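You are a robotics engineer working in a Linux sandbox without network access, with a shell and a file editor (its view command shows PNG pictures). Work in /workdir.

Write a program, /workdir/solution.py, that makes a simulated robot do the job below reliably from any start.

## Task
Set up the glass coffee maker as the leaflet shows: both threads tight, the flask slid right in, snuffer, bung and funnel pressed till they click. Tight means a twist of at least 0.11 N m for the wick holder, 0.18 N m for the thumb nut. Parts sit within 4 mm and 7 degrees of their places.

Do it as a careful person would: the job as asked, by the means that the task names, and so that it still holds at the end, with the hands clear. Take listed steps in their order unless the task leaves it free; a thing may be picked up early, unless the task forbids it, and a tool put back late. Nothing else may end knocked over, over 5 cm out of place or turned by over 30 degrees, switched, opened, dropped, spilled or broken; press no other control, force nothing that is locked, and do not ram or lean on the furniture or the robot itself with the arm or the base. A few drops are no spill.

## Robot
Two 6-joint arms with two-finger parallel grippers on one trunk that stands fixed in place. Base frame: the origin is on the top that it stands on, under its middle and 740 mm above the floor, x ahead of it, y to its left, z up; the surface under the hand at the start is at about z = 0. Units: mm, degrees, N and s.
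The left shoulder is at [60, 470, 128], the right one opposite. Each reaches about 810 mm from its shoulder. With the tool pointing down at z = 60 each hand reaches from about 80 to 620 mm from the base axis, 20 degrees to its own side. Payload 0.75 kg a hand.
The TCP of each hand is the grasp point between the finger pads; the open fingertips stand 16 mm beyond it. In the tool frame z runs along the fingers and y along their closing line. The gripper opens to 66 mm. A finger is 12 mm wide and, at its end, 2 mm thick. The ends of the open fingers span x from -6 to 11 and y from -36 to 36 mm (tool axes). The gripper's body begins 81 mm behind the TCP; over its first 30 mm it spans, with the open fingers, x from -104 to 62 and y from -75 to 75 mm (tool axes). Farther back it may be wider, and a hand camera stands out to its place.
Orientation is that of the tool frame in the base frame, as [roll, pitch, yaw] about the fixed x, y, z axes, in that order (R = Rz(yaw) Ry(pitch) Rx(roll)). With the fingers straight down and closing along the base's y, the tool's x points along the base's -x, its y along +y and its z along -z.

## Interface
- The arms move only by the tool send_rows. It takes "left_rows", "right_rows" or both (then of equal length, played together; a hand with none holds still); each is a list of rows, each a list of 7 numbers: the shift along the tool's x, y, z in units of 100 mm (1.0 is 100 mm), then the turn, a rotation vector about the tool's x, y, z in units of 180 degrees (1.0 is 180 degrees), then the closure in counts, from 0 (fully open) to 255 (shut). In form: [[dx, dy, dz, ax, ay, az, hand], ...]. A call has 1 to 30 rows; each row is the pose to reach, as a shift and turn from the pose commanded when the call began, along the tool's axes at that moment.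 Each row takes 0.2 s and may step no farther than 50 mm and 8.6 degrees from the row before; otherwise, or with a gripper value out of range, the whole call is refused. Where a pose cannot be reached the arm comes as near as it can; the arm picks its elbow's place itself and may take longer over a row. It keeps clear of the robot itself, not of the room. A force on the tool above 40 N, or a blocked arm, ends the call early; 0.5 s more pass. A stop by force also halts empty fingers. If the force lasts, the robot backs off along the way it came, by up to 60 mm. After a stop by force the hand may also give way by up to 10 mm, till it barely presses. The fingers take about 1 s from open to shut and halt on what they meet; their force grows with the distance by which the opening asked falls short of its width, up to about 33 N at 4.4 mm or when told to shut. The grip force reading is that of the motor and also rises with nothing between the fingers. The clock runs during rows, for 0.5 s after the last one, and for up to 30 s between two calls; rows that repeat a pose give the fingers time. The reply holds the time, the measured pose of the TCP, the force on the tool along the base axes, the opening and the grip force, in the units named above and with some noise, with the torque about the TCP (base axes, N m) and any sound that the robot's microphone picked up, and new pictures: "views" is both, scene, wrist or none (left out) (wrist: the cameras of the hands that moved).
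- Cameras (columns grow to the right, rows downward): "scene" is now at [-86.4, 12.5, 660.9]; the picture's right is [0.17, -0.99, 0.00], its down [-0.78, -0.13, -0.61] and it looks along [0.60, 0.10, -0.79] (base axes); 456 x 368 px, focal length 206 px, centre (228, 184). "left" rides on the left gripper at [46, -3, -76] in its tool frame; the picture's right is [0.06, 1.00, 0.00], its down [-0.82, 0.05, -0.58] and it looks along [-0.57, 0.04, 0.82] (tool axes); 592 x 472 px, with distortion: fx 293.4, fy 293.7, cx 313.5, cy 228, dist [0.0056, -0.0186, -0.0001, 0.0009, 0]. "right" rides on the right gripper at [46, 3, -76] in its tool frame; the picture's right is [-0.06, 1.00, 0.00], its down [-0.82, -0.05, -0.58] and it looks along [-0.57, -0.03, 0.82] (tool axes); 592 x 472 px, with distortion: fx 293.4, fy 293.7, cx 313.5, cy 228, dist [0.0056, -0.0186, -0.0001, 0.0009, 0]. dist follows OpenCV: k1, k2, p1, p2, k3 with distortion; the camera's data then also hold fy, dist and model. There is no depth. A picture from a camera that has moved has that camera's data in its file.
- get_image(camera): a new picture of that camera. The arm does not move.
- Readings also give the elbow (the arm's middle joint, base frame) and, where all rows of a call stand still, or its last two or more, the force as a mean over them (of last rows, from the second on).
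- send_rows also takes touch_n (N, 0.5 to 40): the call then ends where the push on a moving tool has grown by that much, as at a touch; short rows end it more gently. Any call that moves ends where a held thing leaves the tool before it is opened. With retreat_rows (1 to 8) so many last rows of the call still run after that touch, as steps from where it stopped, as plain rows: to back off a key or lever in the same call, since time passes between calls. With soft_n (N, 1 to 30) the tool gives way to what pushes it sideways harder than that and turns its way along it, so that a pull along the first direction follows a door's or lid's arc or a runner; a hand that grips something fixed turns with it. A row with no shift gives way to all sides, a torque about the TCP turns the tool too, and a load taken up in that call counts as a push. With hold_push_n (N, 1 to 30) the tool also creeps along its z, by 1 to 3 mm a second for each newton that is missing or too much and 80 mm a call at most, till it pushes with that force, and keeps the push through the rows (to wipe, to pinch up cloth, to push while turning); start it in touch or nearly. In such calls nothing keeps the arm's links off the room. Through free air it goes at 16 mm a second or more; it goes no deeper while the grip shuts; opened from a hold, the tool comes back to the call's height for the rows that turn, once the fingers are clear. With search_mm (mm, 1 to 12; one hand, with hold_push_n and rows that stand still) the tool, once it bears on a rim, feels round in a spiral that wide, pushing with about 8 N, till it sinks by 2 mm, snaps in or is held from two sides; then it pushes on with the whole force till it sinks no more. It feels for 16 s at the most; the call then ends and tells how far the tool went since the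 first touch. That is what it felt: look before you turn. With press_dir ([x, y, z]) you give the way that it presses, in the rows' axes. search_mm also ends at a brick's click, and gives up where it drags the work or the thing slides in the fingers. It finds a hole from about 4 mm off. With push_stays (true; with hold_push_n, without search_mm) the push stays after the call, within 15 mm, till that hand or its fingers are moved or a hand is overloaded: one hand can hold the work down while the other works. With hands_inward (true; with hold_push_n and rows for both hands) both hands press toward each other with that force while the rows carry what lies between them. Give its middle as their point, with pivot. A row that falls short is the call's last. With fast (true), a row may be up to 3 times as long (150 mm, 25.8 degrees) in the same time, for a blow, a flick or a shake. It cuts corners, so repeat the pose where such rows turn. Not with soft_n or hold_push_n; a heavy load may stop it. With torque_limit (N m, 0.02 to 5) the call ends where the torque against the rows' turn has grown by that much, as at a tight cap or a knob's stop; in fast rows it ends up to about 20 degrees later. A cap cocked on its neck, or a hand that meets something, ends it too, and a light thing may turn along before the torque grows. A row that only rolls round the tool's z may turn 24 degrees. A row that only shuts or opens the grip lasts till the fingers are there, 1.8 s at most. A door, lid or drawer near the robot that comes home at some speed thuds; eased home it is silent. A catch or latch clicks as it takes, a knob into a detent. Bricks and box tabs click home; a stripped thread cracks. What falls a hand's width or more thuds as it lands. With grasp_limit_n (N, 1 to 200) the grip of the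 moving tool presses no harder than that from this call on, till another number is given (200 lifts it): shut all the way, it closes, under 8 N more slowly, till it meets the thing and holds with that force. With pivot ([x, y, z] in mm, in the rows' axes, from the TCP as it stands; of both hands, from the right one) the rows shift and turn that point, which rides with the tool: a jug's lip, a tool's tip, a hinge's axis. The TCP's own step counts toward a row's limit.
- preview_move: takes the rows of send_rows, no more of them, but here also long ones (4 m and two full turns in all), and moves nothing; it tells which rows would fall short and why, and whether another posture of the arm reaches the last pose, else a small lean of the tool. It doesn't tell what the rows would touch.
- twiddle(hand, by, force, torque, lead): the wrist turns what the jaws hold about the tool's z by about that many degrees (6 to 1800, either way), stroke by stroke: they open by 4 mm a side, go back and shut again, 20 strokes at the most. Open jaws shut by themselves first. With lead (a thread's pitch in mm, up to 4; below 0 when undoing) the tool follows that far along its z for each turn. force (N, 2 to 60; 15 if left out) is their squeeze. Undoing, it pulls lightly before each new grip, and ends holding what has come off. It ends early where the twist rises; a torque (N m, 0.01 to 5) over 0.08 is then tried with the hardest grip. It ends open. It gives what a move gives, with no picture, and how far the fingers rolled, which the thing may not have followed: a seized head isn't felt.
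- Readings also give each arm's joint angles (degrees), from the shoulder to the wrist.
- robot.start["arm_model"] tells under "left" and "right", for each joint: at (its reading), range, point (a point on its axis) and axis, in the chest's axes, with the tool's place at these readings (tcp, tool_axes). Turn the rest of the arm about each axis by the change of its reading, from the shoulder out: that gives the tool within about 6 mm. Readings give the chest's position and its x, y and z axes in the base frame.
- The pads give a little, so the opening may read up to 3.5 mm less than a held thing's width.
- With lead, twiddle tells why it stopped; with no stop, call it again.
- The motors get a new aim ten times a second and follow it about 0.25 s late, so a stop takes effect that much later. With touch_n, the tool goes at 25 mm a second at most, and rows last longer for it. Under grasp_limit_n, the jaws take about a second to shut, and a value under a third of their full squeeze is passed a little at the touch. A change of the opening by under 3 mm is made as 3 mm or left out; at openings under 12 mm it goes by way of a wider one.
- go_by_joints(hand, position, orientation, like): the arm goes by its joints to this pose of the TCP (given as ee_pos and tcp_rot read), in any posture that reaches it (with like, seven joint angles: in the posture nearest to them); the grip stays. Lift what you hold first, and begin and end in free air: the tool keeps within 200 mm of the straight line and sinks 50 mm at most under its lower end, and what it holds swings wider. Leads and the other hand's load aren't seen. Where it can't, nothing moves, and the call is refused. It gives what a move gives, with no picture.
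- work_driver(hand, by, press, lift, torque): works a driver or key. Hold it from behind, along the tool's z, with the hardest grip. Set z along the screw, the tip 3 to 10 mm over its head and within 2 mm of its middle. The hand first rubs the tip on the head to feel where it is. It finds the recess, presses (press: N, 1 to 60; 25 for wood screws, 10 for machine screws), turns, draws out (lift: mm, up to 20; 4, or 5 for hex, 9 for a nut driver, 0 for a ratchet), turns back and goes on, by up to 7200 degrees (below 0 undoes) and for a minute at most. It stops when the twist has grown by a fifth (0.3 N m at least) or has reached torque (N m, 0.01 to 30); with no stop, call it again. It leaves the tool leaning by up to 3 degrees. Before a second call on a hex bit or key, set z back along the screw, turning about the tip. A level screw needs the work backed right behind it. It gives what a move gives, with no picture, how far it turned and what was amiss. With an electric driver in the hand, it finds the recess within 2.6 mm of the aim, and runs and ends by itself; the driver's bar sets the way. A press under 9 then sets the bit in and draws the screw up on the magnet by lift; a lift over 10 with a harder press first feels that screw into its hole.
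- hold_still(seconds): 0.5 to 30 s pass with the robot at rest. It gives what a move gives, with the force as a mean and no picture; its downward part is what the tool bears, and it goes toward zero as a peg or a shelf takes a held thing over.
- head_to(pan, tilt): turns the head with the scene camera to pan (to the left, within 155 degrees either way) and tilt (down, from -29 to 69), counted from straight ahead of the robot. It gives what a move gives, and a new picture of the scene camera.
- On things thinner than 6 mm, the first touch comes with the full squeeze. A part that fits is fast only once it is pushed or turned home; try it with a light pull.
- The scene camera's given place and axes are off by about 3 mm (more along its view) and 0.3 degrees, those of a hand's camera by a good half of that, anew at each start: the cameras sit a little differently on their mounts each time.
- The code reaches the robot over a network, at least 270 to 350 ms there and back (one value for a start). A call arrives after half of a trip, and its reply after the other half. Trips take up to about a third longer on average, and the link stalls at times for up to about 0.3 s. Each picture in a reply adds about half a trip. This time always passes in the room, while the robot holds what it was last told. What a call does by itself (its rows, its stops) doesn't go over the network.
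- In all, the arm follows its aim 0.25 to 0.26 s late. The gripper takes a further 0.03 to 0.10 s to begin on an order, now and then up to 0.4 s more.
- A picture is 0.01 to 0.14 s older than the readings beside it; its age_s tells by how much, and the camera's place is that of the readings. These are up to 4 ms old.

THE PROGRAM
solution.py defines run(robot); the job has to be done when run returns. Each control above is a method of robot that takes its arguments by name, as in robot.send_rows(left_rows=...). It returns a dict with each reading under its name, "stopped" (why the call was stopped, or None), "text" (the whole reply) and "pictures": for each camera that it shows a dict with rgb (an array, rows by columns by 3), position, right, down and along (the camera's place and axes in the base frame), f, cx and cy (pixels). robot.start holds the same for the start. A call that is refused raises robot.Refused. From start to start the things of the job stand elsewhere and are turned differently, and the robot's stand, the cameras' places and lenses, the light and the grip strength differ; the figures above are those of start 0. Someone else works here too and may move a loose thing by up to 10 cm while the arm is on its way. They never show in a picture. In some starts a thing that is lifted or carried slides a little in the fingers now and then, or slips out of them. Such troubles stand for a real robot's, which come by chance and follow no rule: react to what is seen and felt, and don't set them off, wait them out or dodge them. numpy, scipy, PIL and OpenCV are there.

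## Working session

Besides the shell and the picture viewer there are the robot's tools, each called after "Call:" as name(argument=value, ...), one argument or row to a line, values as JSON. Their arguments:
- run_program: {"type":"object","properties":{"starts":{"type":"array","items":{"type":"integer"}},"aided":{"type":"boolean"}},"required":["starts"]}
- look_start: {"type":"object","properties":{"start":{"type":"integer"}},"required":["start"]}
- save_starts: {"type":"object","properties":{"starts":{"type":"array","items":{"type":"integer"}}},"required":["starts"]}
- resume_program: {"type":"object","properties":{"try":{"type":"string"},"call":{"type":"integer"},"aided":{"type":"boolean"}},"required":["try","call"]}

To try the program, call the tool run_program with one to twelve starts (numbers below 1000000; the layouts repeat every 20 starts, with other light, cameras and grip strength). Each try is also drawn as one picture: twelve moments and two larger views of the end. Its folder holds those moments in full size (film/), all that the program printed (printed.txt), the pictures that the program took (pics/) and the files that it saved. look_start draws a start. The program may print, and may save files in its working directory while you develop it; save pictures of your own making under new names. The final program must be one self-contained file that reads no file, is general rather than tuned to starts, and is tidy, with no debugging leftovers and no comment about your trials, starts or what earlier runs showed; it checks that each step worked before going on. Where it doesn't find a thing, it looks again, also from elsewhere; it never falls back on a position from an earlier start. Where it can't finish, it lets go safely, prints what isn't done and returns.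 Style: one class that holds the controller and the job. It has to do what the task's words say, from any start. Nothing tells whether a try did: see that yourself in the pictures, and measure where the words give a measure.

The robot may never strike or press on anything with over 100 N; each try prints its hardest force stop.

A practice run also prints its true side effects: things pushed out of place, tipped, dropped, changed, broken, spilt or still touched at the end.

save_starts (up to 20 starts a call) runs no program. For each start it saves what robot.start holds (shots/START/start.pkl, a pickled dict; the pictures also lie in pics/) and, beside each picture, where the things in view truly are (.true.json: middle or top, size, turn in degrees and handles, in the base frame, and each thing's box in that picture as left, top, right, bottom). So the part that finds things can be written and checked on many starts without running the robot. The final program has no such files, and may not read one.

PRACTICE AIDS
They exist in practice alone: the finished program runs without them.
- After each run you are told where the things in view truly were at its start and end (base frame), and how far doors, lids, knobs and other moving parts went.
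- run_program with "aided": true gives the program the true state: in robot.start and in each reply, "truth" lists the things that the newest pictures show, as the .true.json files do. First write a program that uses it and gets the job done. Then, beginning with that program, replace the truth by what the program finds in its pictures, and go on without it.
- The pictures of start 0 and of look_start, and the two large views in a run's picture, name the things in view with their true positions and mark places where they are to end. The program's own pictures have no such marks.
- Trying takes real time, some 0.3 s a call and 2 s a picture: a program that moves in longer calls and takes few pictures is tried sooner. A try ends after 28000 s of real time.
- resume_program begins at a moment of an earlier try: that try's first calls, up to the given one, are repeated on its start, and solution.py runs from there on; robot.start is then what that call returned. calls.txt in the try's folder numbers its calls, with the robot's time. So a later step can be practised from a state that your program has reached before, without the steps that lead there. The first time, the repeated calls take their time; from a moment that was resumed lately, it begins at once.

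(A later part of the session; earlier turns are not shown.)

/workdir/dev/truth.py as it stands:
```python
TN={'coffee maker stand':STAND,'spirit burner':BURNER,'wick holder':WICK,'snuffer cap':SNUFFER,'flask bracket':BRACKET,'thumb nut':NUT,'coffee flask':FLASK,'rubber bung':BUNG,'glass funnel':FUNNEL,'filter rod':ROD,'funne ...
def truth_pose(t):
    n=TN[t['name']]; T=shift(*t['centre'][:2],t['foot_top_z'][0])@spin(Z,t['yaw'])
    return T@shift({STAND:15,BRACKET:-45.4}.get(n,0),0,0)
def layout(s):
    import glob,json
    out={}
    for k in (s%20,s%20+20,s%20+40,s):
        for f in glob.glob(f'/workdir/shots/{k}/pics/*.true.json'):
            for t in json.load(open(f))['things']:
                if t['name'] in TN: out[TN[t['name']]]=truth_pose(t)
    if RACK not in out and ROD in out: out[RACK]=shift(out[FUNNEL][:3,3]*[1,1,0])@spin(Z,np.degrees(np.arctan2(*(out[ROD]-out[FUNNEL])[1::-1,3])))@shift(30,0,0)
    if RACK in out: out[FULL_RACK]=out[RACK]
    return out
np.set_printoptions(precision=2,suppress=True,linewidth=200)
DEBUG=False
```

```bash
cd /workdir; cat src/h_skills.py; cat dev/harness.py dev/m1.py lg
```

```text
    # ------------------------------------------------------------ fitting

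    def seat_of(self, name):
        """Where a part belongs on its base, turned about its own axis as it is now."""
        seat = STEPS[name].seat
        if name in THREADS:
            seat = seat @ shift(-UP * THREADS[name].pitch * min(self.turned[name], THREADS[name].run) / 360)
        return seat @ spin(Z, heading_of(inv(seat) @ self.within(STEPS[name].base, name)) * (name != BRACKET))

    def misfit(self, name, offset=np.zeros(3)):
        """How far a part's nose is from its place, in its base's axes, and how far the part leans."""
        actual, wanted = self.within(STEPS[name].base, name), shift(offset) @ self.seat_of(name)
        return moved(actual, nose(name)) - moved(wanted, nose(name)), lean_of(inv(wanted) @ actual)

    def sits(self, name, offset=np.zeros(3)):
        miss, lean = self.misfit(name, offset)
        return abs(miss[2]) < 1.6 and norm(miss[:2]) < 3 and lean < 4

    def aim(self, hand, name, offset):
        """The tool's pose that brings its part to an offset from the seat."""
        return self.pose(STEPS[name].base) @ shift(offset) @ self.seat_of(name) @ inv(self.within(hand, name))

    def disturb(self, name):
        """Allow that whatever a part sits on has given way."""
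        while name in STEPS:
            name = STEPS[name].base
            self.loosen(name, PLAY.get(name, np.zeros(6)), shift(nose(name)))

    def allow_slip(self, hand, name, scale=1.0):
        self.loosen(name, scale * np.array([2, 0.3, 2, 1, 4, 1]), inv(self.within(hand, name)) @ PAD)

    def check_load(self, hand, name):
        """See how a part lies in the fingers now."""
        for scale in (1, 3):
            self.allow_slip(hand, name, scale)
            if name in self.look(hand).seen:
                return
        raise RuntimeError(f"the {name} does not show between the fingers")

    def placings(self, hand, name, grasps, **surroundings):
        """For tool poses in a part's frame, where the tool begins its way to the seat and what that way costs."""
        step = STEPS[name]
        poses = self.pose(step.base) @ shift(approach(name)) @ step.seat @ grasps[:, None]
        poses = np.concatenate([poses, backed(poses[:, -1:], 35)], 1)
        costs = self.trouble(hand, poses, riders=finger_balls(loose_gap(name)), ignore=[name], **surroundings)
        if name == FUNNEL:  # pressed from the side of the fork's mouth, it does not drive the flask out
            costs += 6 - 6 * (inv(self.pose(BRACKET) @ STEPS[FLASK].seat) @ poses[:, -2] @ PAD)[:, 0, 3] / RIM
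        return poses[:, 0], costs

    def go_over(self, name):
        """Choose the hand and grasp that suit both picking a part and placing it, and go there."""
        gap, lift = min(STEPS[name].width + 24, WIDEST), shift(UP * max(40, STEPS[name].entry + 13))
        options = {}
        for hand in HANDS:
            options[hand] = []
            for drawback, grasps in grasps_of(name):
                poses = self.pose(name) @ grasps
                costs = self.trouble(hand, backed(poses[:, None], [0, 25, 70]), riders=finger_balls(gap), partner=[])
                costs += self.trouble(hand, (lift @ poses)[:, None], ignore=[name], partner=[])
                if costs.min() < np.inf:
                    costs += drawback + self.placings(hand, name, grasps, partner=[])[1].min()
                options[hand].append(costs)
        grasps = np.vstack([grasps for _, grasps in grasps_of(name)])
        hand = min(HANDS, key=lambda hand: np.concatenate(options[hand]).min() + self.daring * self.random.normal())
        self.park(OTHER[hand])
        self.grip(hand, gap)
        poses = backed(self.pose(name) @ grasps, 70)
        return hand, grasps[self.go_to_best(hand, poses, np.concatenate(options[hand]))], lift

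    def shut_on(self, hand, name, grasp):
        goal = self.pose(name) @ grasp
        self.settle(hand, goal, unit(goal[:3, 2] - UP))
        self.grip(hand, 0)
        if not max(0.7 * STEPS[name].width, 1) < self.gap[hand] < STEPS[name].width + 5:
            raise RuntimeError(f"the fingers missed the {name}")

    def pick(self, name):
        """Take a part and lift it; gives the hand that has it."""
        self.seek(name)
        planned = self.pose(name)
        hand, grasp, lift = self.go_over(name)
        for back in (22, 5):
            if name not in self.look(hand).seen or norm((self.pose(name) - planned)[:3, 3]) > 15:
                raise RuntimeError(f"the {name} is not where it was")
            self.glide(hand, backed(self.pose(name) @ grasp, back))
        self.shut_on(hand, name, grasp)
        self.attach(name, hand)
        self.base[name] = shift(0, -(self.base[name] @ grasp)[1, 3], 0) @ self.base[name]
        self.glide(hand, lift @ self.pose(hand))
        self.check_load(hand, name)
        return hand

    def doubt_at_nose(self, name):
        """The level direction in which a part's nose is least sure against its base, as long as the doubt."""
        pose, slope = self.relation(STEPS[name].base, name)
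        slope = (self.pose(name)[:3, :3] @ (slope[:3] + np.cross(np.radians(slope[3:]).T, nose(name)).T))[:2]
        values, vectors = np.linalg.eigh(slope @ self.doubt @ slope.T)
        return np.r_[vectors[:, 1], 0] * np.sqrt(values[1])

    def watch(self, hand, name):
        """Let the free hand look from the side at where the other's part goes in; true if it found a place for that."""
        way = approach(name)
        point = moved(self.pose(STEPS[name].base) @ shift(way[-2]) @ STEPS[name].seat, nose(name))
        postures = self.solve(hand, self.aim(hand, name, way))
        self.grip(OTHER[hand], WIDEST)
        try:
            self.peer(OTHER[hand], point, 150, 20, unit(self.doubt_at_nose(name)), postures)
        except RuntimeError:
            self.park(OTHER[hand])
            return False
        return True

    def line_up(self, hand, name):
        """Carry a part to the start of its way in; gives the hands whose cameras see it there."""
        self.seek(STAND)
        self.park(OTHER[hand])
        turns = spin(Z, np.arange(0, 360, 360 if name == BRACKET else 10))
        self.go_to_best(hand, *self.placings(hand, name, turns @ inv(self.within(hand, name))))
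        self.check_load(hand, name)
        cameras = [hand] + [OTHER[hand]] * self.watch(hand, name)
        way = approach(name)
        onward = self.pose(STEPS[name].base)[:3, :3] @ unit(way[2] - way[1])
        for attempt in range(6):
            tip = moved(self.within(hand, name), nose(name))
            self.glide(hand, self.aim(hand, name, way[1] - unit(way[2] - way[1]) * 4))
            self.settle(hand, self.aim(hand, name, way[1]), onward, tip)
            self.allow_slip(hand, name, 0.05)
            seen = [thing for camera in cameras for thing in self.look(camera).seen]
            if name not in seen or STEPS[name].base not in seen and STAND not in seen:
                raise RuntimeError(f"the {name} and its place do not show together")
            if norm(self.doubt_at_nose(name)) > 0.6 and attempt < 2:
                cameras = [hand] + [OTHER[hand]] * self.watch(hand, name)
            if norm(np.cross(self.misfit(name, way[1])[0], unit(way[2] - way[1]))) < 0.7 + 0.1 * attempt:
                return cameras
        raise RuntimeError(f"the {name} does not come into line")

    def way_in(self, hand, name):
        """A held part's approach; the rod is let go as low as the fingers reach into the funnel."""
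        way = approach(name)
        if name == ROD:
            lower = way[-1] - np.outer(np.arange(2, 18, 2), UP)
            room = self.clearance(hand, self.solve(hand, self.aim(hand, name, lower)), finger_balls(loose_gap(name)))
            way[-1] -= 2 * UP * (room.min(1) > 3).sum()
        return way

    def slide_in(self, hand, name, way):
        """Move a part along its way in, in short steps; true unless it catches on something."""
        stations = np.vstack([np.linspace(a, b, int(norm(b - a) / 7) + 2)[1:] for a, b in zip(way[1:], way[2:])])
        last = self.pose(hand)
        for goal in self.aim(hand, name, stations):
            path = self.solve(hand, np.vstack([line(last, goal, 2.5, 1), [goal]]))
            if not self.send(hand, self.orders_for(hand, path)) or norm((self.pose(hand) - goal)[:3, 3]) > 6:
                return False
            last = goal
        return True

    def press_home(self, hand, name):
        """Press a part into its seat, harder and harder if it has to click; true unless it fails to."""
        push = STEPS[name].push
        for force in np.r_[np.arange(9, push, 3), push, push] if name in CLICKING else [push]:
            way = -UP
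            if name == FUNNEL:  # aimed at the fork, the push does not tip the flask
                way = unit(moved(self.pose(FLASK), nose(FLASK)) - (self.pose(hand) @ PAD)[:3, 3])
            self.press(hand, force * way)
            if name in CLICKING and "snap" in self.heard:
                break
        self.press(hand, np.zeros(3))
        return name not in CLICKING or "snap" in self.heard

    def install(self, name):
        """Put a part in its place and see that it stays there."""
        hand = self.parent[name] if self.parent[name] in HANDS else self.pick(name)
        cameras = self.line_up(hand, name)
        above, way, self.heard = self.pose(hand), self.way_in(hand, name), ""
        fitted = self.slide_in(hand, name, way) and self.press_home(hand, name)
        self.disturb(name)
        self.allow_slip(hand, name, 0.5)
        for camera in cameras:
            self.look(camera)
        if not fitted or not (name in CLICKING or self.sits(name, way[-1])):
            self.glide(hand, above, 4)
            raise RuntimeError(f"the {name} did not go in")
        self.attach(name, STEPS[name].base)
        self.base[name] = shift(-UP * way[-1, 2]) @ self.base[name]
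        self.grip(hand, loose_gap(name))
        self.glide(hand, backed(self.pose(hand), 35))
        self.disturb(name)
        self.loosen(name, (1, 1, 1.5, 2, 2, 1 * (name == BRACKET)), shift(nose(name)))
        seen = [thing for camera in cameras for thing in self.look(camera).seen]
        if name not in seen or not self.sits(name):
            raise RuntimeError(f"the {name} does not sit in its place")
        self.settle_in(name)
        self.park(OTHER[hand])

    def settle_in(self, name):
        doubts = np.add(PLAY.get(name, 0), (0.4, 0.4, 0.3, 0.5, 0.5, 0.5 if name == BRACKET else np.inf))
        self.pin(name, STEPS[name].base, self.seat_of(name), doubts)

    # ----------------------------------------------------------- screwing

    def widest_stroke(self, name):
        """The hand that can turn a part farthest in one go, and its poses in the part's frame along that stroke."""
        strokes = []
        for hand in HANDS:
            azimuth = chart(self.shoulder[hand], self.pose(name))[0] - heading_of(self.pose(name))
            for tilt in range(-20, 41, 5):
                grasps = grasp_of(name, azimuth + np.arange(175, -180, -5), tilt)
                joints = self.solve(hand, self.pose(name) @ grasps)
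                room = self.clearance(hand, joints, finger_balls(loose_gap(name)), [name], [])
                fine = (joint_room(joints) > 4) & (room.min(1) > 2) & (room[:, :HAND_END].min(1) > 8)
                fine[1:] &= np.abs(np.diff(joints, axis=0)).max(1) < 12
                for first, end in np.flatnonzero(np.diff(np.r_[0, fine, 0])).reshape(-1, 2):
                    spare = max(end - first - 45, 0) // 2
                    worth = end - first - 2 * spare - abs(tilt) + self.daring * self.random.normal()
                    strokes += [(worth, hand, grasps[first + spare:end - spare])] * int(end - first > 6)
        if not strokes:
            raise RuntimeError(f"neither hand has room to turn the {name}")
        return max(strokes, key=lambda stroke: stroke[0])[1:]

    def hold_stand(self, hand, partner):
        """Press the stand's foot onto the table with shut fingers."""
        self.grip(hand, 0)
        places, headings, tilts = np.mgrid[-90:91:30, -180:180:20, 10:51:10].reshape(3, -1)
        touches = hand_pose(moved(spin(Z, places), (46, 0, 12)), headings, tilts) @ inv(PAD)
        poses = self.pose(STAND) @ shift(np.outer([45, 14], UP)) @ touches[:, None]
        costs = self.trouble(hand, poses, partner=partner) + np.abs(places) / 30 + np.abs(tilts - 30) / 10
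        touch = touches[self.go_to_best(hand, poses[:, 0], costs)]
        self.look(hand)
        self.glide(hand, self.pose(STAND) @ touch, 4)
        for force in (8, 15, 15):
            self.press(hand, -force * UP, 2 * PAD[:3, 3])

    def twist(self, hand):
        """The torque about the upright that the tool's roll joint feels."""
        axis = self.read_tool[hand][:3, 2]
        return axis @ self.reply[hand + "_torque"] / axis[2]

    def swing(self, hand, name, tool, start, end, push=0, **options):
        """Turn the tool clockwise about a part's axis, between two angles from a pose; true if it got there."""
        angles = np.r_[np.linspace(start, end, int(abs(end - start) / 7) + 2)[1:], end]
        centre = shift(self.pose(name)[:3, 3])
        path = self.solve(hand, centre @ spin(Z, -angles) @ inv(centre) @ tool)
        return self.send(hand, self.orders_for(hand, path) + self.bearing(hand, path, -push * UP), **options)

    def stroke(self, hand, name, span, idle):
        """Turn a gripped part, step by step once it nears its seat; true when it is tight."""
        thread, tool, angle, twist = THREADS[name], self.pose(hand), 0, 0
        self.press(hand, -thread.push * UP)
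        while angle < span:
            free = thread.run - 120 - self.turned[name]
            step = min(span - angle, max(free, 0.6 * (thread.twist - twist) / thread.stiffness, 3))
            guard = {"torque_limit": 0.1} if step > 20 else {}
            if not self.swing(hand, name, tool, angle, angle + step, thread.push, **guard):
                self.turned[name] = max(self.turned[name], thread.run - 120)
                return False
            angle += step
            self.turned[name] += step
            expected = twist + thread.stiffness * step * (twist > 0.08 and not guard)
            felt = self.twist(hand) - idle
            twist = (expected + felt) / 2
            if min(twist, felt + 0.03) > thread.twist:
                return True
        return False

    def screw(self, name):
        """Turn a part down its thread, stroke by stroke, till it is tight."""
        hand, grasps = self.widest_stroke(name)
        span, gap = 5 * (len(grasps) - 1), loose_gap(name)
        self.park(OTHER[hand])
        if name == NUT:  # the post stands at the stand's edge, where a push on the nut would not keep the stand still
            self.hold_stand(OTHER[hand], [self.joints[hand], *self.solve(hand, self.pose(name) @ grasps[::6])])
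        self.grip(hand, gap)
        middle = len(grasps) // 2
        self.go_to_best(hand, backed(self.pose(name) @ grasps[[middle]], 35), np.zeros(1))
        self.look(hand)
        self.glide(hand, self.pose(name) @ grasps[middle], 5)
        tool, idle = self.pose(hand), []
        for angle in range(0, 15, 3):
            self.swing(hand, name, tool, angle, angle + 3)
            idle.append(self.twist(hand))
        tight = False
        while not tight:
            if self.turned[name] > THREADS[name].run + 720:
                raise RuntimeError(f"the {name} does not get tight")
            turned = (heading_of(self.pose(name) @ grasps[0]) - heading_of(self.pose(hand)) + 30) % 360 - 30
            self.swing(hand, name, self.pose(name) @ grasps[0], turned, 0)
            self.resync(hand)
            self.look(hand)
            self.shut_on(hand, name, grasps[0])
            tight = self.stroke(hand, name, span, np.mean(idle))
            self.press(hand, np.zeros(3))
            self.grip(hand, gap)
            self.disturb(name)
            self.base[name][2, 3] = self.seat_of(name)[2, 3]
        self.glide(hand, backed(self.pose(hand), 35))
        self.loosen(name, (0.5, 0.5, 2, 1, 1, 0))
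        if name not in self.look(hand).seen or not self.sits(name):
            raise RuntimeError(f"the {name} is not screwed down")
        self.settle_in(name)

    # ------------------------------------------------------------ the job

    def withdraw(self):
        """Let go of whatever is not being carried, and back away from it."""
        for hand in HANDS:
            if not self.held(hand) and self.clearance(hand, self.joints[hand][None]).min() < 8:
                self.press(hand, np.zeros(3))
                self.grip(hand, max(self.opening[hand], self.gap[hand] + 15))
                self.glide(hand, backed(self.pose(hand), 35))

    def persist(self, action, name):
        """Try a step till it works, each time more freely."""
        for attempt in range(8):
            self.daring = 3 * attempt
            try:
                self.withdraw()
                return action(name)
            except (RuntimeError, self.robot.Refused) as mishap:
                print(f"{name}: {mishap}")
        raise RuntimeError(f"gave up on the {name}")

    def work(self):
        self.begin()
        for name in STEPS:
            self.persist(self.install, name)
            if name in THREADS:
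                self.persist(self.screw, name)
        self.withdraw()
        for hand in HANDS:
            self.park(hand)


import pickle, time, os, sys, copy, traceback, resource, glob
exec(open('/workdir/dev/truth.py').read())
KEYS=('parent','base','bias','doubt','joints','gap','opening','table','leaflet','wood','read_tool','order','slack','shoulder','lost','sides','turned','daring','heard')
LOG=open('log.txt','w')
def log(*a): print(*a,file=LOG,flush=True)
class Proxy:
    def __init__(s,robot,calls=0): s.robot=robot; s.calls=calls; s.start=robot.start; s.Refused=robot.Refused; s.truth={}; s.clock=robot.start.get('clock',0); s.take(robot.start)
    def take(s,r):
        for t in r.get('truth') or []:
            if t['name'] in TN: s.truth[TN[t['name']]]=t
    def __getattr__(s,name):
        def call(**a):
            st=[f.name for f in traceback.extract_stack()[:-1] if f.name not in ('call','run','work','persist','<module>','send','view','step')][-4:]
            try: r=getattr(s.robot,name)(**a)
            except s.Refused as e: log('  REFUSED',name,e); raise
            s.calls+=1; s.take(r); s.clock=r.get('clock',s.clock)
            odd=[l[:230] for l in r['text'].split('\n') if l and not l.startswith(('left_','right_','clock','chest','head','truth','left joints','right joints','taken'))]
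            if name!='get_image':
                h='left' if 'left_rows' in a else 'right' if 'right_rows' in a else s.__dict__.get('hand','left'); s.hand=h
                log(f"{s.calls} t{s.clock:.0f} {'/'.join(st)} {h[0]} n{len(a.get(h+'_rows',[]))} p{np.array(r[h+'_ee_pos'])} F{np.array(r[h+'_force'])} T{np.array(r[h+'_torque'])} g{r[h+'_finger_gap']}",*['\n   ~ '+o for o in odd])
            return r
        return call
class Dev(CoffeeMakerJob):
    nlook=0
    def state(self): return copy.deepcopy({k:getattr(self,k) for k in KEYS})
    def view(self,camera,picture=None):
        r=self.robot.get_image(camera=camera); p=r['pictures'][camera]; self.nlook+=1
        pickle.dump(dict(camera=camera,picture={**p,'rgb':cv2.imencode('.png',p['rgb'])[1]},state=self.state(),truth=r.get('truth'),call=self.robot.calls),LOOKS); LOOKS.flush()
        log(f"{self.robot.calls} LOOK {self.nlook-1} {camera}",'/'.join([f.name for f in traceback.extract_stack()[:-1] if f.name not in('look','step','run','work','persist')][-3:]))
        return CoffeeMakerJob.view(self,camera,p)
    def err(self,n):
        t=self.robot.truth.get(n)
        if t is None: return ''
        c=moved(self.pose(n),(SKINS[n].min(0)+SKINS[n].max(0))/2*[n in ANGULAR,0,1])
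        return f"err{(c-t['centre']).round(1)} tilt {lean_of(self.pose(n)):.1f}/{t['tilt']}"+(f" yaw {wrap(heading_of(self.pose(n))-t['yaw']):.1f}" if n in ANGULAR else '')
    def sight(self,view,name):
        self.last=None; ok=CoffeeMakerJob.sight(self,view,name)
        if self.last:
            f,m,e,prior,spread=self.last; d=six_of(inv(prior)@f.pose)
            log(f"      {name:13s}{'ok' if ok else 'NO'} n{f.shown} fit{f.fit:.2f} ev{e:.0f} chi{d@np.linalg.solve(spread,d):.0f} d{norm(f.pose[:3,3]):.0f} mv{d.round(1)}",self.err(name))
        return ok
    def find(self,view):
        lost=set(self.lost); f=CoffeeMakerJob.find(self,view)
        if lost: log('      lost',sorted(lost),'found',f)
        return f
    def misfit(self,name,offset=np.zeros(3)):
        m=CoffeeMakerJob.misfit(self,name,offset); log('      misfit',name,m[0],f"lean {m[1]:.1f} doubt {norm(self.doubt_at_nose(name)):.2f}"); return m
    def twist(self,hand):
        t=CoffeeMakerJob.twist(self,hand); log(f'      twist {t:.3f}',*[round(v) for v in self.turned.values()]); return t
    def go_to_best(self,h,p,c):
        t=time.process_time(); b=CoffeeMakerJob.go_to_best(self,h,p,c); log(f"      went {h} chart{chart(self.shoulder[h],p[b]).round()} cost {c[b]:.0f} cpu {time.process_time()-t:.1f}"); return b
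    def persist(self,action,name):
        def step(name):
            pickle.dump(dict(state=self.state(),calls=self.robot.calls,clock=self.robot.clock,read=[self.reply[h+'_ee_pos'] for h in HANDS],step=(action.__name__,name),turn=self.random),open(f'ck_{self.robot.calls}.pkl','wb'))
            log(f'=== {action.__name__} {name} call {self.robot.calls} t{self.robot.clock:.0f} wall {time.time()-T0:.0f} cpu {time.process_time():.0f}')
            try: action(name)
            except Exception as e:
                log('!!!',e,[f.name for f in traceback.extract_tb(e.__traceback__)]); print(f'[{self.robot.calls}]',end=' '); raise
        if self.skip:
            if self.skip!=(action.__name__,name): return
            self.skip=None
        c=self.robot.calls; CoffeeMakerJob.persist(self,step,name); print(f'{name[:4]}@{c}',end=' ',flush=True)
        if STOP==(action.__name__,name): raise SystemExit
    def begin(self):
        if not self.skip: CoffeeMakerJob.begin(self)
    skip=None
LOOKS=open('looks.pkl','wb'); T0=time.time(); STOP=None
def make(robot):
    if robot.start['clock']<1: return Dev(Proxy(robot))
    for f in sorted(glob.glob('/workdir/runs/*/ck_*.pkl'),reverse=True):
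        c=pickle.load(open(f,'rb'))
        if all(norm(np.subtract(a,robot.start[h+'_ee_pos']))<.3 for a,h in zip(c['read'],HANDS)) and abs(c['clock']-robot.start['clock'])<3 if 'left_ee_pos' in robot.start else False:
            j=Dev.__new__(Dev); s=pickle.load(open('/workdir/shots/1/start.pkl','rb')); CoffeeMakerJob.__init__(j,SimpleNamespace(start=s))
            j.__dict__.update(c['state']); j.robot=Proxy(robot,c['calls']); j.reply=robot.start; j.random=c['turn']; j.skip=c['step']; print('resumed',f[14:],c['step']); return j
    raise SystemExit('no checkpoint')

def run(robot):
    j=make(robot)
    try: j.work()
    except SystemExit: pass
    except RuntimeError as e: print(e)
    except Exception: print(traceback.format_exc(limit=-2))
    print(f'end t{j.robot.clock:.0f} wall {time.time()-T0:.0f} cpu {time.process_time():.0f}')

#!/bin/sh
# lg RUN A B [regex of lines to drop]
awk -v a=$2 -v b=$3 '/^[0-9]+ /{on=($1>=a&&$1<=b)} on' runs/$1/log.txt | grep -v -E "^      (${4:-lost})" | sed -E 's/(_run_module_as_main|_run_code|go_to_best|follow)\///g; s/\/drive//; s/ +/ /g' | cut -c1-${W:-150}
```

```bash
cd /workdir; ls runs | tail -8; ./lg 039_start9 350 362 "lost|stand|burner|wick|snuffer|flask|lid|bung|funnel|filter" ; echo; ./lg 039_start3 72 88 "lost|stand|snuffer|flask|lid|bung|funnel|filter|thumb|bracket"
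```

```text
038_start17
038_start9
039_start1
039_start17
039_start3
039_start5
039_start6
039_start9
350 LOOK 91 left <module>/install
 bracket ok n361 fit0.66 ev37 chi11 d198 mv[-0.1 -0.5 -0.1 -0. 0.2 1.3] err[ 3.8 -0.8 0. ] tilt 2.1/2 yaw -0.7
 thumb nut ok n149 fit0.56 ev30 chi2 d192 mv[ 2.1 -0.1 0.6 -0.4 -0.2 -0.1] err[ 4.2 -0.8 1.3] tilt 0.6/0
 misfit thumb nut [-0.99 -1.16 1.5 ] lean 0.5 doubt 0.41
351 t764 drive l n23 p[451. 401.8 405.1] F[-4.4 -0.6 -5.5] T[ 0.01 -0.04 0.09] g65.9
 went left chart[-10. 400. 280. 0. 0. 20.] cost 1 cpu 0.0
=== screw thumb nut call 351 t764 wall 588 cpu 103
352 t766 screw/hold_stand/grip l n1 p[452. 402.3 405. ] F[-3.2 -0.6 -3.4] T[-0.02 0.02 -0.01] g0.0
353 t774 drive l n30 p[270.8 31.2 83.4] F[-5.7 6.4 -0.3] T[ 0.01 -0.01 0.05] g0.0
354 t775 drive l n3 p[262.4 25.6 75.8] F[-4.3 6.7 -0.7] T[-0.01 0.02 0. ] g0.0
 went left chart[ -66. 492. -61. -113. -0. 50.] cost 12 cpu 0.0
355 LOOK 92 left <module>/screw/hold_stand
356 t780 screw/hold_stand/glide l n14 p[264.6 26.4 33.5] F[ 2.3 -3.2 9.7] T[ 0.08 0.07 -0.02] g0.0
357 t782 screw/hold_stand/press l n4 p[268.7 26.6 33.8] F[ 1. -1.8 22.8] T[-0.04 0.26 0. ] g0.0
358 t784 screw/hold_stand/press l n4 p[282. 35.5 22.1] F[-2.7 2.6 0.8] T[-0.05 -0.05 -0.01] g0.0 
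 ~ stops so far: 1, the hardest at 40 N 
 ~ stopped in row 4 (left hand): the force on the tool passed its limit at 40 N (the readings are from after the stop); the commanded pose is now the 
359 t785 screw/hold_stand/press l n4 p[281.5 35. 22. ] F[-3.2 2. 20.7] T[ 0.04 0.39 -0.07] g0.0 
 ~ stops so far: 1, the hardest at 40 N
360 t789 drive r n13 p[193.3 -70. 264.2] F[1.4 5. 2.9] T[-0.01 0.04 -0.03] g38.6 
 ~ stops so far: 1, the hardest at 40 N
 went right chart[ 71. 425. 133. 0. 0. 0.] cost 0 cpu 0.0
361 LOOK 93 right <module>/screw
 bracket ok n350 fit0.73 ev39 chi4 d171 mv[ 0.3 -0.6 -0.5 -0.3 0.4 0.4] err[ 4. -1.1 -0. ] tilt 2.1/2 yaw -1.2
 thumb nut ok n145 fit0.72 ev38 chi6 d147 mv[-0.9 -0. -0.6 -0.1 -0.3 0.2] err[ 4.1 -0.7 0.8] tilt 0.4/0
!!! OpenCV(4.12.0) /io/opencv/modules/imgproc/src/imgwarp.cpp:1703: error: (-215:Assertion failed) !_map1.empty() in function 'remap'
 ['step', 'screw', 'look', 'sight', 'sight', 'snap', 'find_edges', '<genexpr>']

72 t179 install/line_up/glide r n2 p[207.3 -27.5 66.9] F[-0.3 -1.2 -3.6] T[ 0.05 -0.03 -0.04] g29.9
73 t181 install/line_up/settle r n6 p[208.7 -31.6 64.7] F[-0.4 -1.9 -0.3] T[0.03 0.02 0.07] g29.9
74 t183 install/line_up/settle r n6 p[207.8 -29.2 64.2] F[-0.7 -0.7 0.9] T[-0.03 -0.01 -0.08] g29.9
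75 LOOK 24 right <module>/install/line_up
 burner ok n261 fit0.64 ev39 chi4 d139 mv[-0.1 -0.2 -0.3 -1. 0.7 -0. ] err[ 0.3 -0.8 -0.1] tilt 0.1/0
 wick holder ok n257 fit0.61 ev23 chi0 d104 mv[-0.2 0. 0.2 -0.1 0.3 -0.1] err[ 0.7 -1.3 0.1] tilt 0.2/0
76 LOOK 25 left <module>/install/line_up
 burner ok n191 fit0.65 ev33 chi2 d204 mv[-0.4 0.5 0.6 0.3 0.2 -0.1] err[ 0.4 -0.7 -0.1] tilt 0.1/0
 wick holder ok n93 fit0.71 ev11 chi1 d182 mv[ 1.1 0.9 0.3 0.2 -0.5 -0. ] err[ 0.8 -1.2 0. ] tilt 0.2/0
 misfit wick holder [-0.3 0.61 0.58] lean 0.1 doubt 0.24
77 t188 install/slide_in r n3 p[206.3 -28.1 62.1] F[1.6 0.5 1.4] T[-0.02 0.01 0.07] g29.9
78 t190 install/slide_in r n3 p[206.1 -28.4 60. ] F[-0.5 1.8 10. ] T[-0.26 -0.01 -0.01] g29.9
79 t191 install/press_home/press r n4 p[206.1 -28.6 60. ] F[-0.1 0.7 5.5] T[ 0.03 -0.12 0.05] g29.9
80 t193 install/press_home/press r n4 p[206. -28.9 60. ] F[0.1 0.3 4. ] T[-0.13 -0.07 -0.12] g29.9
81 LOOK 26 right <module>/install
 burner ok n225 fit0.77 ev39 chi3 d136 mv[ 0.5 0.6 0.8 0.7 -0.4 0. ] err[ 1.3 -0.7 -0.1] tilt 0.1/0
 wick holder ok n258 fit0.59 ev21 chi0 d105 mv[-0. -0. 0.2 -0.5 -0.4 -0. ] err[ 0.8 -0.6 -0.1] tilt 0.3/1
82 LOOK 27 left <module>/install
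 burner ok n163 fit0.66 ev34 chi1 d204 mv[-0.4 -0.1 -0. 0.2 0.1 -0.1] err[ 1.1 -0.6 -0. ] tilt 0.2/0
 wick holder ok n93 fit0.73 ev12 chi2 d183 mv[ 2. 1.3 0.7 -0.1 -1.1 0.1] err[ 0.8 -0.5 -0.2] tilt 0.7/1
 misfit wick holder [-2.04 -1.19 4.82] lean 0.6 doubt 0.33
83 t200 install/glide r n3 p[206.6 -31. 62.7] F[-0.9 0.8 -3.7] T[0.05 0.01 0.03] g29.9
!!! the wick holder did not go in ['step', 'install']
=== install wick holder call 83 t200 wall 181 cpu 44
84 t205 drive l n21 p[343.5 309.3 406.6] F[-3.2 2.2 -4.7] T[-0.02 -0.04 -0.03] g65.9
 went left chart[-30. 330. 280. 0. 0. 20.] cost 2 cpu 0.0
85 t211 drive r n24 p[ 346.4 -304.3 407.7] F[ 0.5 1. -3. ] T[ 0.02 -0.03 -0.1 ] g29.9
 went right chart[ 30. 330. 280. 0. 0. 20.] cost 2 cpu 0.3
86 LOOK 28 scene install/line_up/seek
 burner ok n68 fit0.68 ev16 chi0 d715 mv[-0.2 0.2 -0.5 -0.2 1.2 0.1] err[ 1.3 -1.4 -0. ] tilt 0.2/0
87 t219 drive r n22 p[206.4 -30.9 84. ] F[ 0.5 -0.3 1.9] T[-0.03 -0.05 -0.05] g29.9
 went right chart[ 71. 463. -41. -79. 0. 9.] cost 9 cpu 0.2
88 LOOK 29 right install/line_up/check_load
 burner ok n308 fit0.67 ev39 chi5 d159 mv[ 0.1 0.4 0. 1.2 -0.9 0.1] err[ 1.5 -1.4 -0.1] tilt 0.2/0
 wick holder ok n258 fit0.62 ev26 chi0 d104 mv[-0.3 0.1 0.3 -0.1 0.4 -0. ] err[ 1.6 -0.7 0.3] tilt 0.4/0
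```

```bash
cd /workdir; for s in 1 9 17 3 5 6; do echo "start $s"; grep -E "twist" runs/039_start$s/log.txt | awk '{printf "%s@%s/%s ", $2,$3,$4} END{print ""}' | cut -c1-2200; grep -i -E "heard" runs/039_start$s/log.txt | sort | uniq -c; done
```

```text
start 1
0.041@0/0 0.058@0/0 0.071@0/0 0.025@0/0 0.080@0/0 0.087@125/0 0.051@250/0 0.110@375/0 0.102@500/0 0.094@600/0 0.085@612/0 0.086@624/0 0.113@625/0 0.109@639/0 0.107@650/0 0.094@660/0 0.081@671/0 0.092@682/0 0.071@692/0 0.102@704/0 0.158@715/0 0.180@722/0 0.207@728/0 0.193@731/0 0.179@734/0 0.257@737/0 0.080@737/0 0.046@737/0 0.018@737/0 0.069@737/0 0.081@737/0 0.107@737/220 0.095@737/440 0.035@737/660 0.080@737/880 0.044@737/1100 0.073@737/1320 0.118@737/1540 0.127@737/1760 0.102@737/1980 0.109@737/2040 0.108@737/2051 0.087@737/2062 0.027@737/2073 0.076@737/2085 0.078@737/2097 0.057@737/2109 0.100@737/2121 0.097@737/2133 0.092@737/2144 0.135@737/2155 0.119@737/2165 0.222@737/2175 0.352@737/2182 0.404@737/2185 
      1    ~ heard: snap
start 9
0.034@0/0 0.057@0/0 0.042@0/0 0.014@0/0 0.067@0/0 0.052@125/0 0.092@250/0 0.081@375/0 0.051@614/0 0.084@627/0 0.072@639/0 0.070@650/0 0.007@662/0 0.079@676/0 0.071@688/0 0.107@700/0 0.089@710/0 0.046@720/0 0.102@725/0 0.093@739/0 0.112@750/0 0.076@760/0 0.070@770/0 0.077@781/0 0.104@792/0 0.043@802/0 0.082@813/0 0.068@824/0 0.102@836/0 0.109@846/0 0.086@850/0 0.147@864/0 0.158@873/0 0.212@880/0 0.153@883/0 0.193@886/0 0.130@889/0 0.215@892/0 
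      1    ~ heard: snap
start 17
0.064@0/0 0.034@0/0 0.028@0/0 0.073@0/0 0.091@0/0 0.034@140/0 0.034@280/0 0.007@420/0 0.040@560/0 0.072@600/0 0.080@613/0 0.110@626/0 0.111@636/0 0.085@646/0 0.035@657/0 0.066@670/0 0.027@683/0 0.090@698/0 0.069@700/0 0.058@714/0 0.210@727/0 0.198@735/0 0.184@739/0 0.183@742/0 0.197@745/0 0.252@748/0 0.019@748/0 0.040@748/0 0.049@748/0 0.050@748/0 0.071@748/0 0.100@748/220 0.088@748/440 0.060@748/660 0.116@748/880 0.070@748/1100 0.080@748/1320 0.060@748/1540 0.091@748/1760 0.069@748/1980 0.088@748/2040 0.071@748/2051 0.088@748/2063 0.092@748/2074 0.081@748/2085 0.050@748/2095 0.079@748/2107 0.099@748/2118 0.049@748/2129 0.071@748/2140 0.078@748/2152 0.129@748/2163 0.231@748/2173 0.390@748/2180 
      1    ~ heard: snap
start 3
0.086@0/0 0.125@0/0 0.116@0/0 0.051@0/0 0.061@0/0 0.074@140/0 0.073@280/0 0.108@420/0 0.072@560/0 0.095@600/0 0.124@613/0 0.082@625/0 0.090@638/0 0.089@652/0 0.103@665/0 0.058@678/0 0.089@693/0 0.100@700/0 0.091@714/0 0.158@727/0 0.236@738/0 0.273@744/0 0.188@747/0 0.178@750/0 0.273@753/0 0.041@753/0 0.071@753/0 0.069@753/0 0.051@753/0 0.089@753/0 0.070@753/225 0.070@753/450 0.079@753/675 0.108@753/900 0.090@753/1125 0.101@753/1350 0.139@753/1575 0.090@753/1800 0.090@753/2025 0.082@753/2040 0.093@753/2052 0.059@753/2064 0.060@753/2076 0.076@753/2088 0.097@753/2100 0.106@753/2112 0.076@753/2123 0.076@753/2134 0.105@753/2146 0.094@753/2157 0.195@753/2168 0.280@753/2177 0.339@753/2183 0.453@753/2186 
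      1    ~ heard: snap
start 5
0.066@0/0 0.020@0/0 0.110@0/0 0.069@0/0 0.030@0/0 0.098@140/0 0.107@280/0 0.100@420/0 0.085@560/0 0.079@600/0 0.058@613/0 0.082@626/0 0.084@639/0 0.033@651/0 0.112@665/0 0.113@676/0 0.088@687/0 0.102@698/0 0.146@700/0 0.080@714/0 0.143@727/0 0.229@736/0 0.153@741/0 0.150@744/0 0.104@748/0 0.194@754/0 0.189@757/0 0.191@760/0 0.105@763/0 0.166@767/0 0.223@770/0 0.158@773/0 0.268@776/0 0.019@776/0 -0.000@776/0 0.038@776/0 0.040@776/0 0.029@776/0 0.081@776/225 0.071@776/450 0.048@776/675 0.109@776/900 0.081@776/1125 0.072@776/1350 0.122@776/1575 0.068@776/1800 0.075@776/2025 0.129@776/2040 0.091@776/2050 0.110@776/2060 0.061@776/2069 0.096@776/2079 0.040@776/2089 0.052@776/2099 0.093@776/2110 0.109@776/2120 0.072@776/2130 0.104@776/2139 0.115@776/2149 0.088@776/2158 0.058@776/2167 0.105@776/2177 0.182@776/2186 0.218@776/2194 0.284@776/2197 0.281@776/2200 
      1    ~ heard: snap
start 6
0.080@0/0 0.064@0/0 0.049@0/0 0.056@0/0 0.050@0/0 0.052@125/0 0.102@250/0 0.064@375/0 0.093@500/0 0.043@600/0 0.072@614/0 0.061@625/0 0.026@639/0 0.090@654/0 0.086@667/0 0.101@679/0 0.096@690/0 0.088@701/0 0.135@712/0 0.202@722/0 0.213@727/0 0.184@730/0 0.176@733/0 0.184@736/0 0.153@739/0 0.174@742/0 0.207@745/0 0.205@748/0 0.149@750/0 0.155@764/0 0.238@773/0 0.168@777/0 0.165@780/0 0.249@783/0 0.045@783/0 0.038@783/0 0.043@783/0 0.037@783/0 0.037@783/0 0.101@783/225 0.076@783/450 0.062@783/675 0.093@783/900 0.094@783/1125 0.083@783/1350 0.089@783/1575 0.092@783/1800 0.074@783/2025 0.113@783/2040 0.102@783/2051 0.106@783/2061 0.106@783/2071 0.052@783/2080 0.076@783/2091 0.057@783/2102 0.113@783/2113 0.090@783/2123 0.048@783/2134 0.091@783/2145 0.098@783/2155 0.171@783/2166 0.207@783/2174 0.278@783/2178 0.338@783/2181 
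      1    ~ heard: snap
```

```bash
cd /workdir; for s in 1 17 3 5 6; do echo "start $s"; grep -B3 -E "hold_stand/glide" runs/039_start$s/log.txt | grep went; grep -E "hold_stand/(glide|press)" runs/039_start$s/log.txt | sed 's/screw\/hold_stand\///; s/  */ /g'; done; grep -B6 -A1 "stopped in row" runs/039_start9/log.txt | head -12 | cut -c1-220
```

```text
start 1
314 t706 glide/drive l n14 p[270.2 30.2 25. ] F[-0.5 0.2 7.3] T[0.07 0.07 0.02] g0.0
315 t707 _run_code/press l n4 p[275.2 31.7 25.1] F[-1.9 2. 20.8] T[-0.15 0.1 0.09] g0.0
316 t709 _run_code/press l n4 p[285.9 40. 13.5] F[-0.2 1.8 24.7] T[-0.07 0.11 0.16] g0.0
317 t710 _run_code/press l n4 p[285.5 39.8 13.7] F[-3.8 -1. 31.1] T[-0.07 0.46 0.04] g0.0
start 17
367 t792 glide/drive r n13 p[170.8 -51. 33.9] F[-0.2 -0.2 7.6] T[-0.02 0.04 0.02] g0.0
368 t794 _run_code/press r n4 p[170.6 -51. 33.9] F[ 0.6 -0.9 18.2] T[ 0.21 -0.14 -0.05] g0.0
369 t796 _run_code/press r n4 p[168.8 -50.2 33.7] F[-0.1 -0.4 29.6] T[ 0.17 -0.23 -0.02] g0.0
370 t797 _run_code/press r n4 p[166.9 -49.8 33.7] F[ 0.5 -2.1 29.2] T[ 0.31 -0.3 -0.07] g0.0
start 3
329 t757 glide/drive l n13 p[246.8 15.1 30.7] F[-2.9 2.6 5.6] T[ 0.07 0.08 -0.06] g0.0
330 t759 _run_code/press l n4 p[250.4 16. 30.7] F[-2.2 1.3 17.7] T[-0.05 0.25 -0.02] g0.0
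331 t760 _run_code/press l n4 p[262.6 24.7 19. ] F[ 0.2 3.6 19.6] T[-0.09 0.03 0.16] g0.0
332 t762 _run_code/press l n4 p[262.1 24.3 19.1] F[-6.2 3.2 29.8] T[-0.06 0.22 0.2 ] g0.0
start 5
363 t822 glide/drive r n14 p[251.7 25.9 30.7] F[-0.6 -0.7 7. ] T[-0.07 0.08 -0.04] g0.0
364 t824 _run_code/press r n4 p[254.9 25.2 30.6] F[ 0.7 0.5 19.9] T[ 0. 0.23 -0.03] g0.0
365 t826 _run_code/press r n4 p[266.4 17.7 20.7] F[-0.5 0.3 21.1] T[ 0.05 -0.47 0.07] g0.0
366 t827 _run_code/press r n4 p[265.9 17.9 19.4] F[-1.5 2.2 28.3] T[ 0.06 -0.11 -0.04] g0.0
start 6
362 t792 glide/drive l n14 p[165.9 -3.9 17.4] F[-1.3 1.9 8.3] T[-0.05 0.09 0.04] g0.0
363 t793 _run_code/press l n4 p[169.2 -3.9 17.8] F[-1.4 2.5 19.3] T[-0.15 0.16 0.02] g0.0
364 t795 _run_code/press l n4 p[174.4 -3.1 18.5] F[-1.3 0.1 30.1] T[-0.16 0.42 -0.02] g0.0
365 t796 _run_code/press l n4 p[182.8 3.1 12.5] F[-1.1 2.3 25.7] T[-0.16 0.28 -0.06] g0.0
128 t315 screw/shut_on/settle/drive r n6 p[203.5   1.1  55.1] F[-0.8 -3.1  0.4] T[0.05 0.01 0.04] g41.7
129 t317 screw/shut_on/settle/drive r n6 p[202.6   5.6  58.2] F[0.8 2.1 0.7] T[0.02 0.   0.04] g41.7
130 t319 screw/shut_on/settle/drive r n6 p[204.2  -0.1  55.5] F[-0.9 -3.7  0.9] T[ 0.05 -0.05  0.01] g41.7
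131 t320 _run_code/screw/shut_on/grip r n1 p[205.5   1.6  55.2] F[-0.2  0.6  1.3] T[-0.08 -0.01 -0.03] g29.2
132 t322 _run_code/screw/stroke/press r n4 p[207.1   1.7  52.1] F[ 2.   2.8 18. ] T[-0.07  0.01  0.04] g28.9
133 t326 _run_code/screw/stroke/swing r n20 p[203.    0.6  51.6] F[-1.1 -1.1  0.7] T[ 0.03  0.06 -0.1 ] g28.9 
   ~ stopped in row 14 (right hand): the torque grew by the amount asked; the commanded pose is now the measured one
134 t328 _run_module_as_main/_run_code/screw/press r n4 p[203.    0.5  51.6] F[0.5 0.5 1.3] T[-0.03  0.08 -0.07] g28.9
--
      wick holder  ok n99 fit0.70 ev25 chi3 d150 mv[-1.4 -0.2  0.1  0.3  0.2 -0.2] err[ 4.4 -0.2 -0.1] tilt 0.3/0
      funnel       ok n38 fit0.55 ev-1 chi1 d358 mv[-0.3 -1.3 -0.4 -0.2 -0.   0. ] err[ 3.5  0.7 -1.5] tilt 0.1/0
356 t780 screw/hold_stand/glide/drive l n14 p[264.6  26.4  33.5] F[ 2.3 -3.2  9.7] T[ 0.08  0.07 -0.02] g0.0
```

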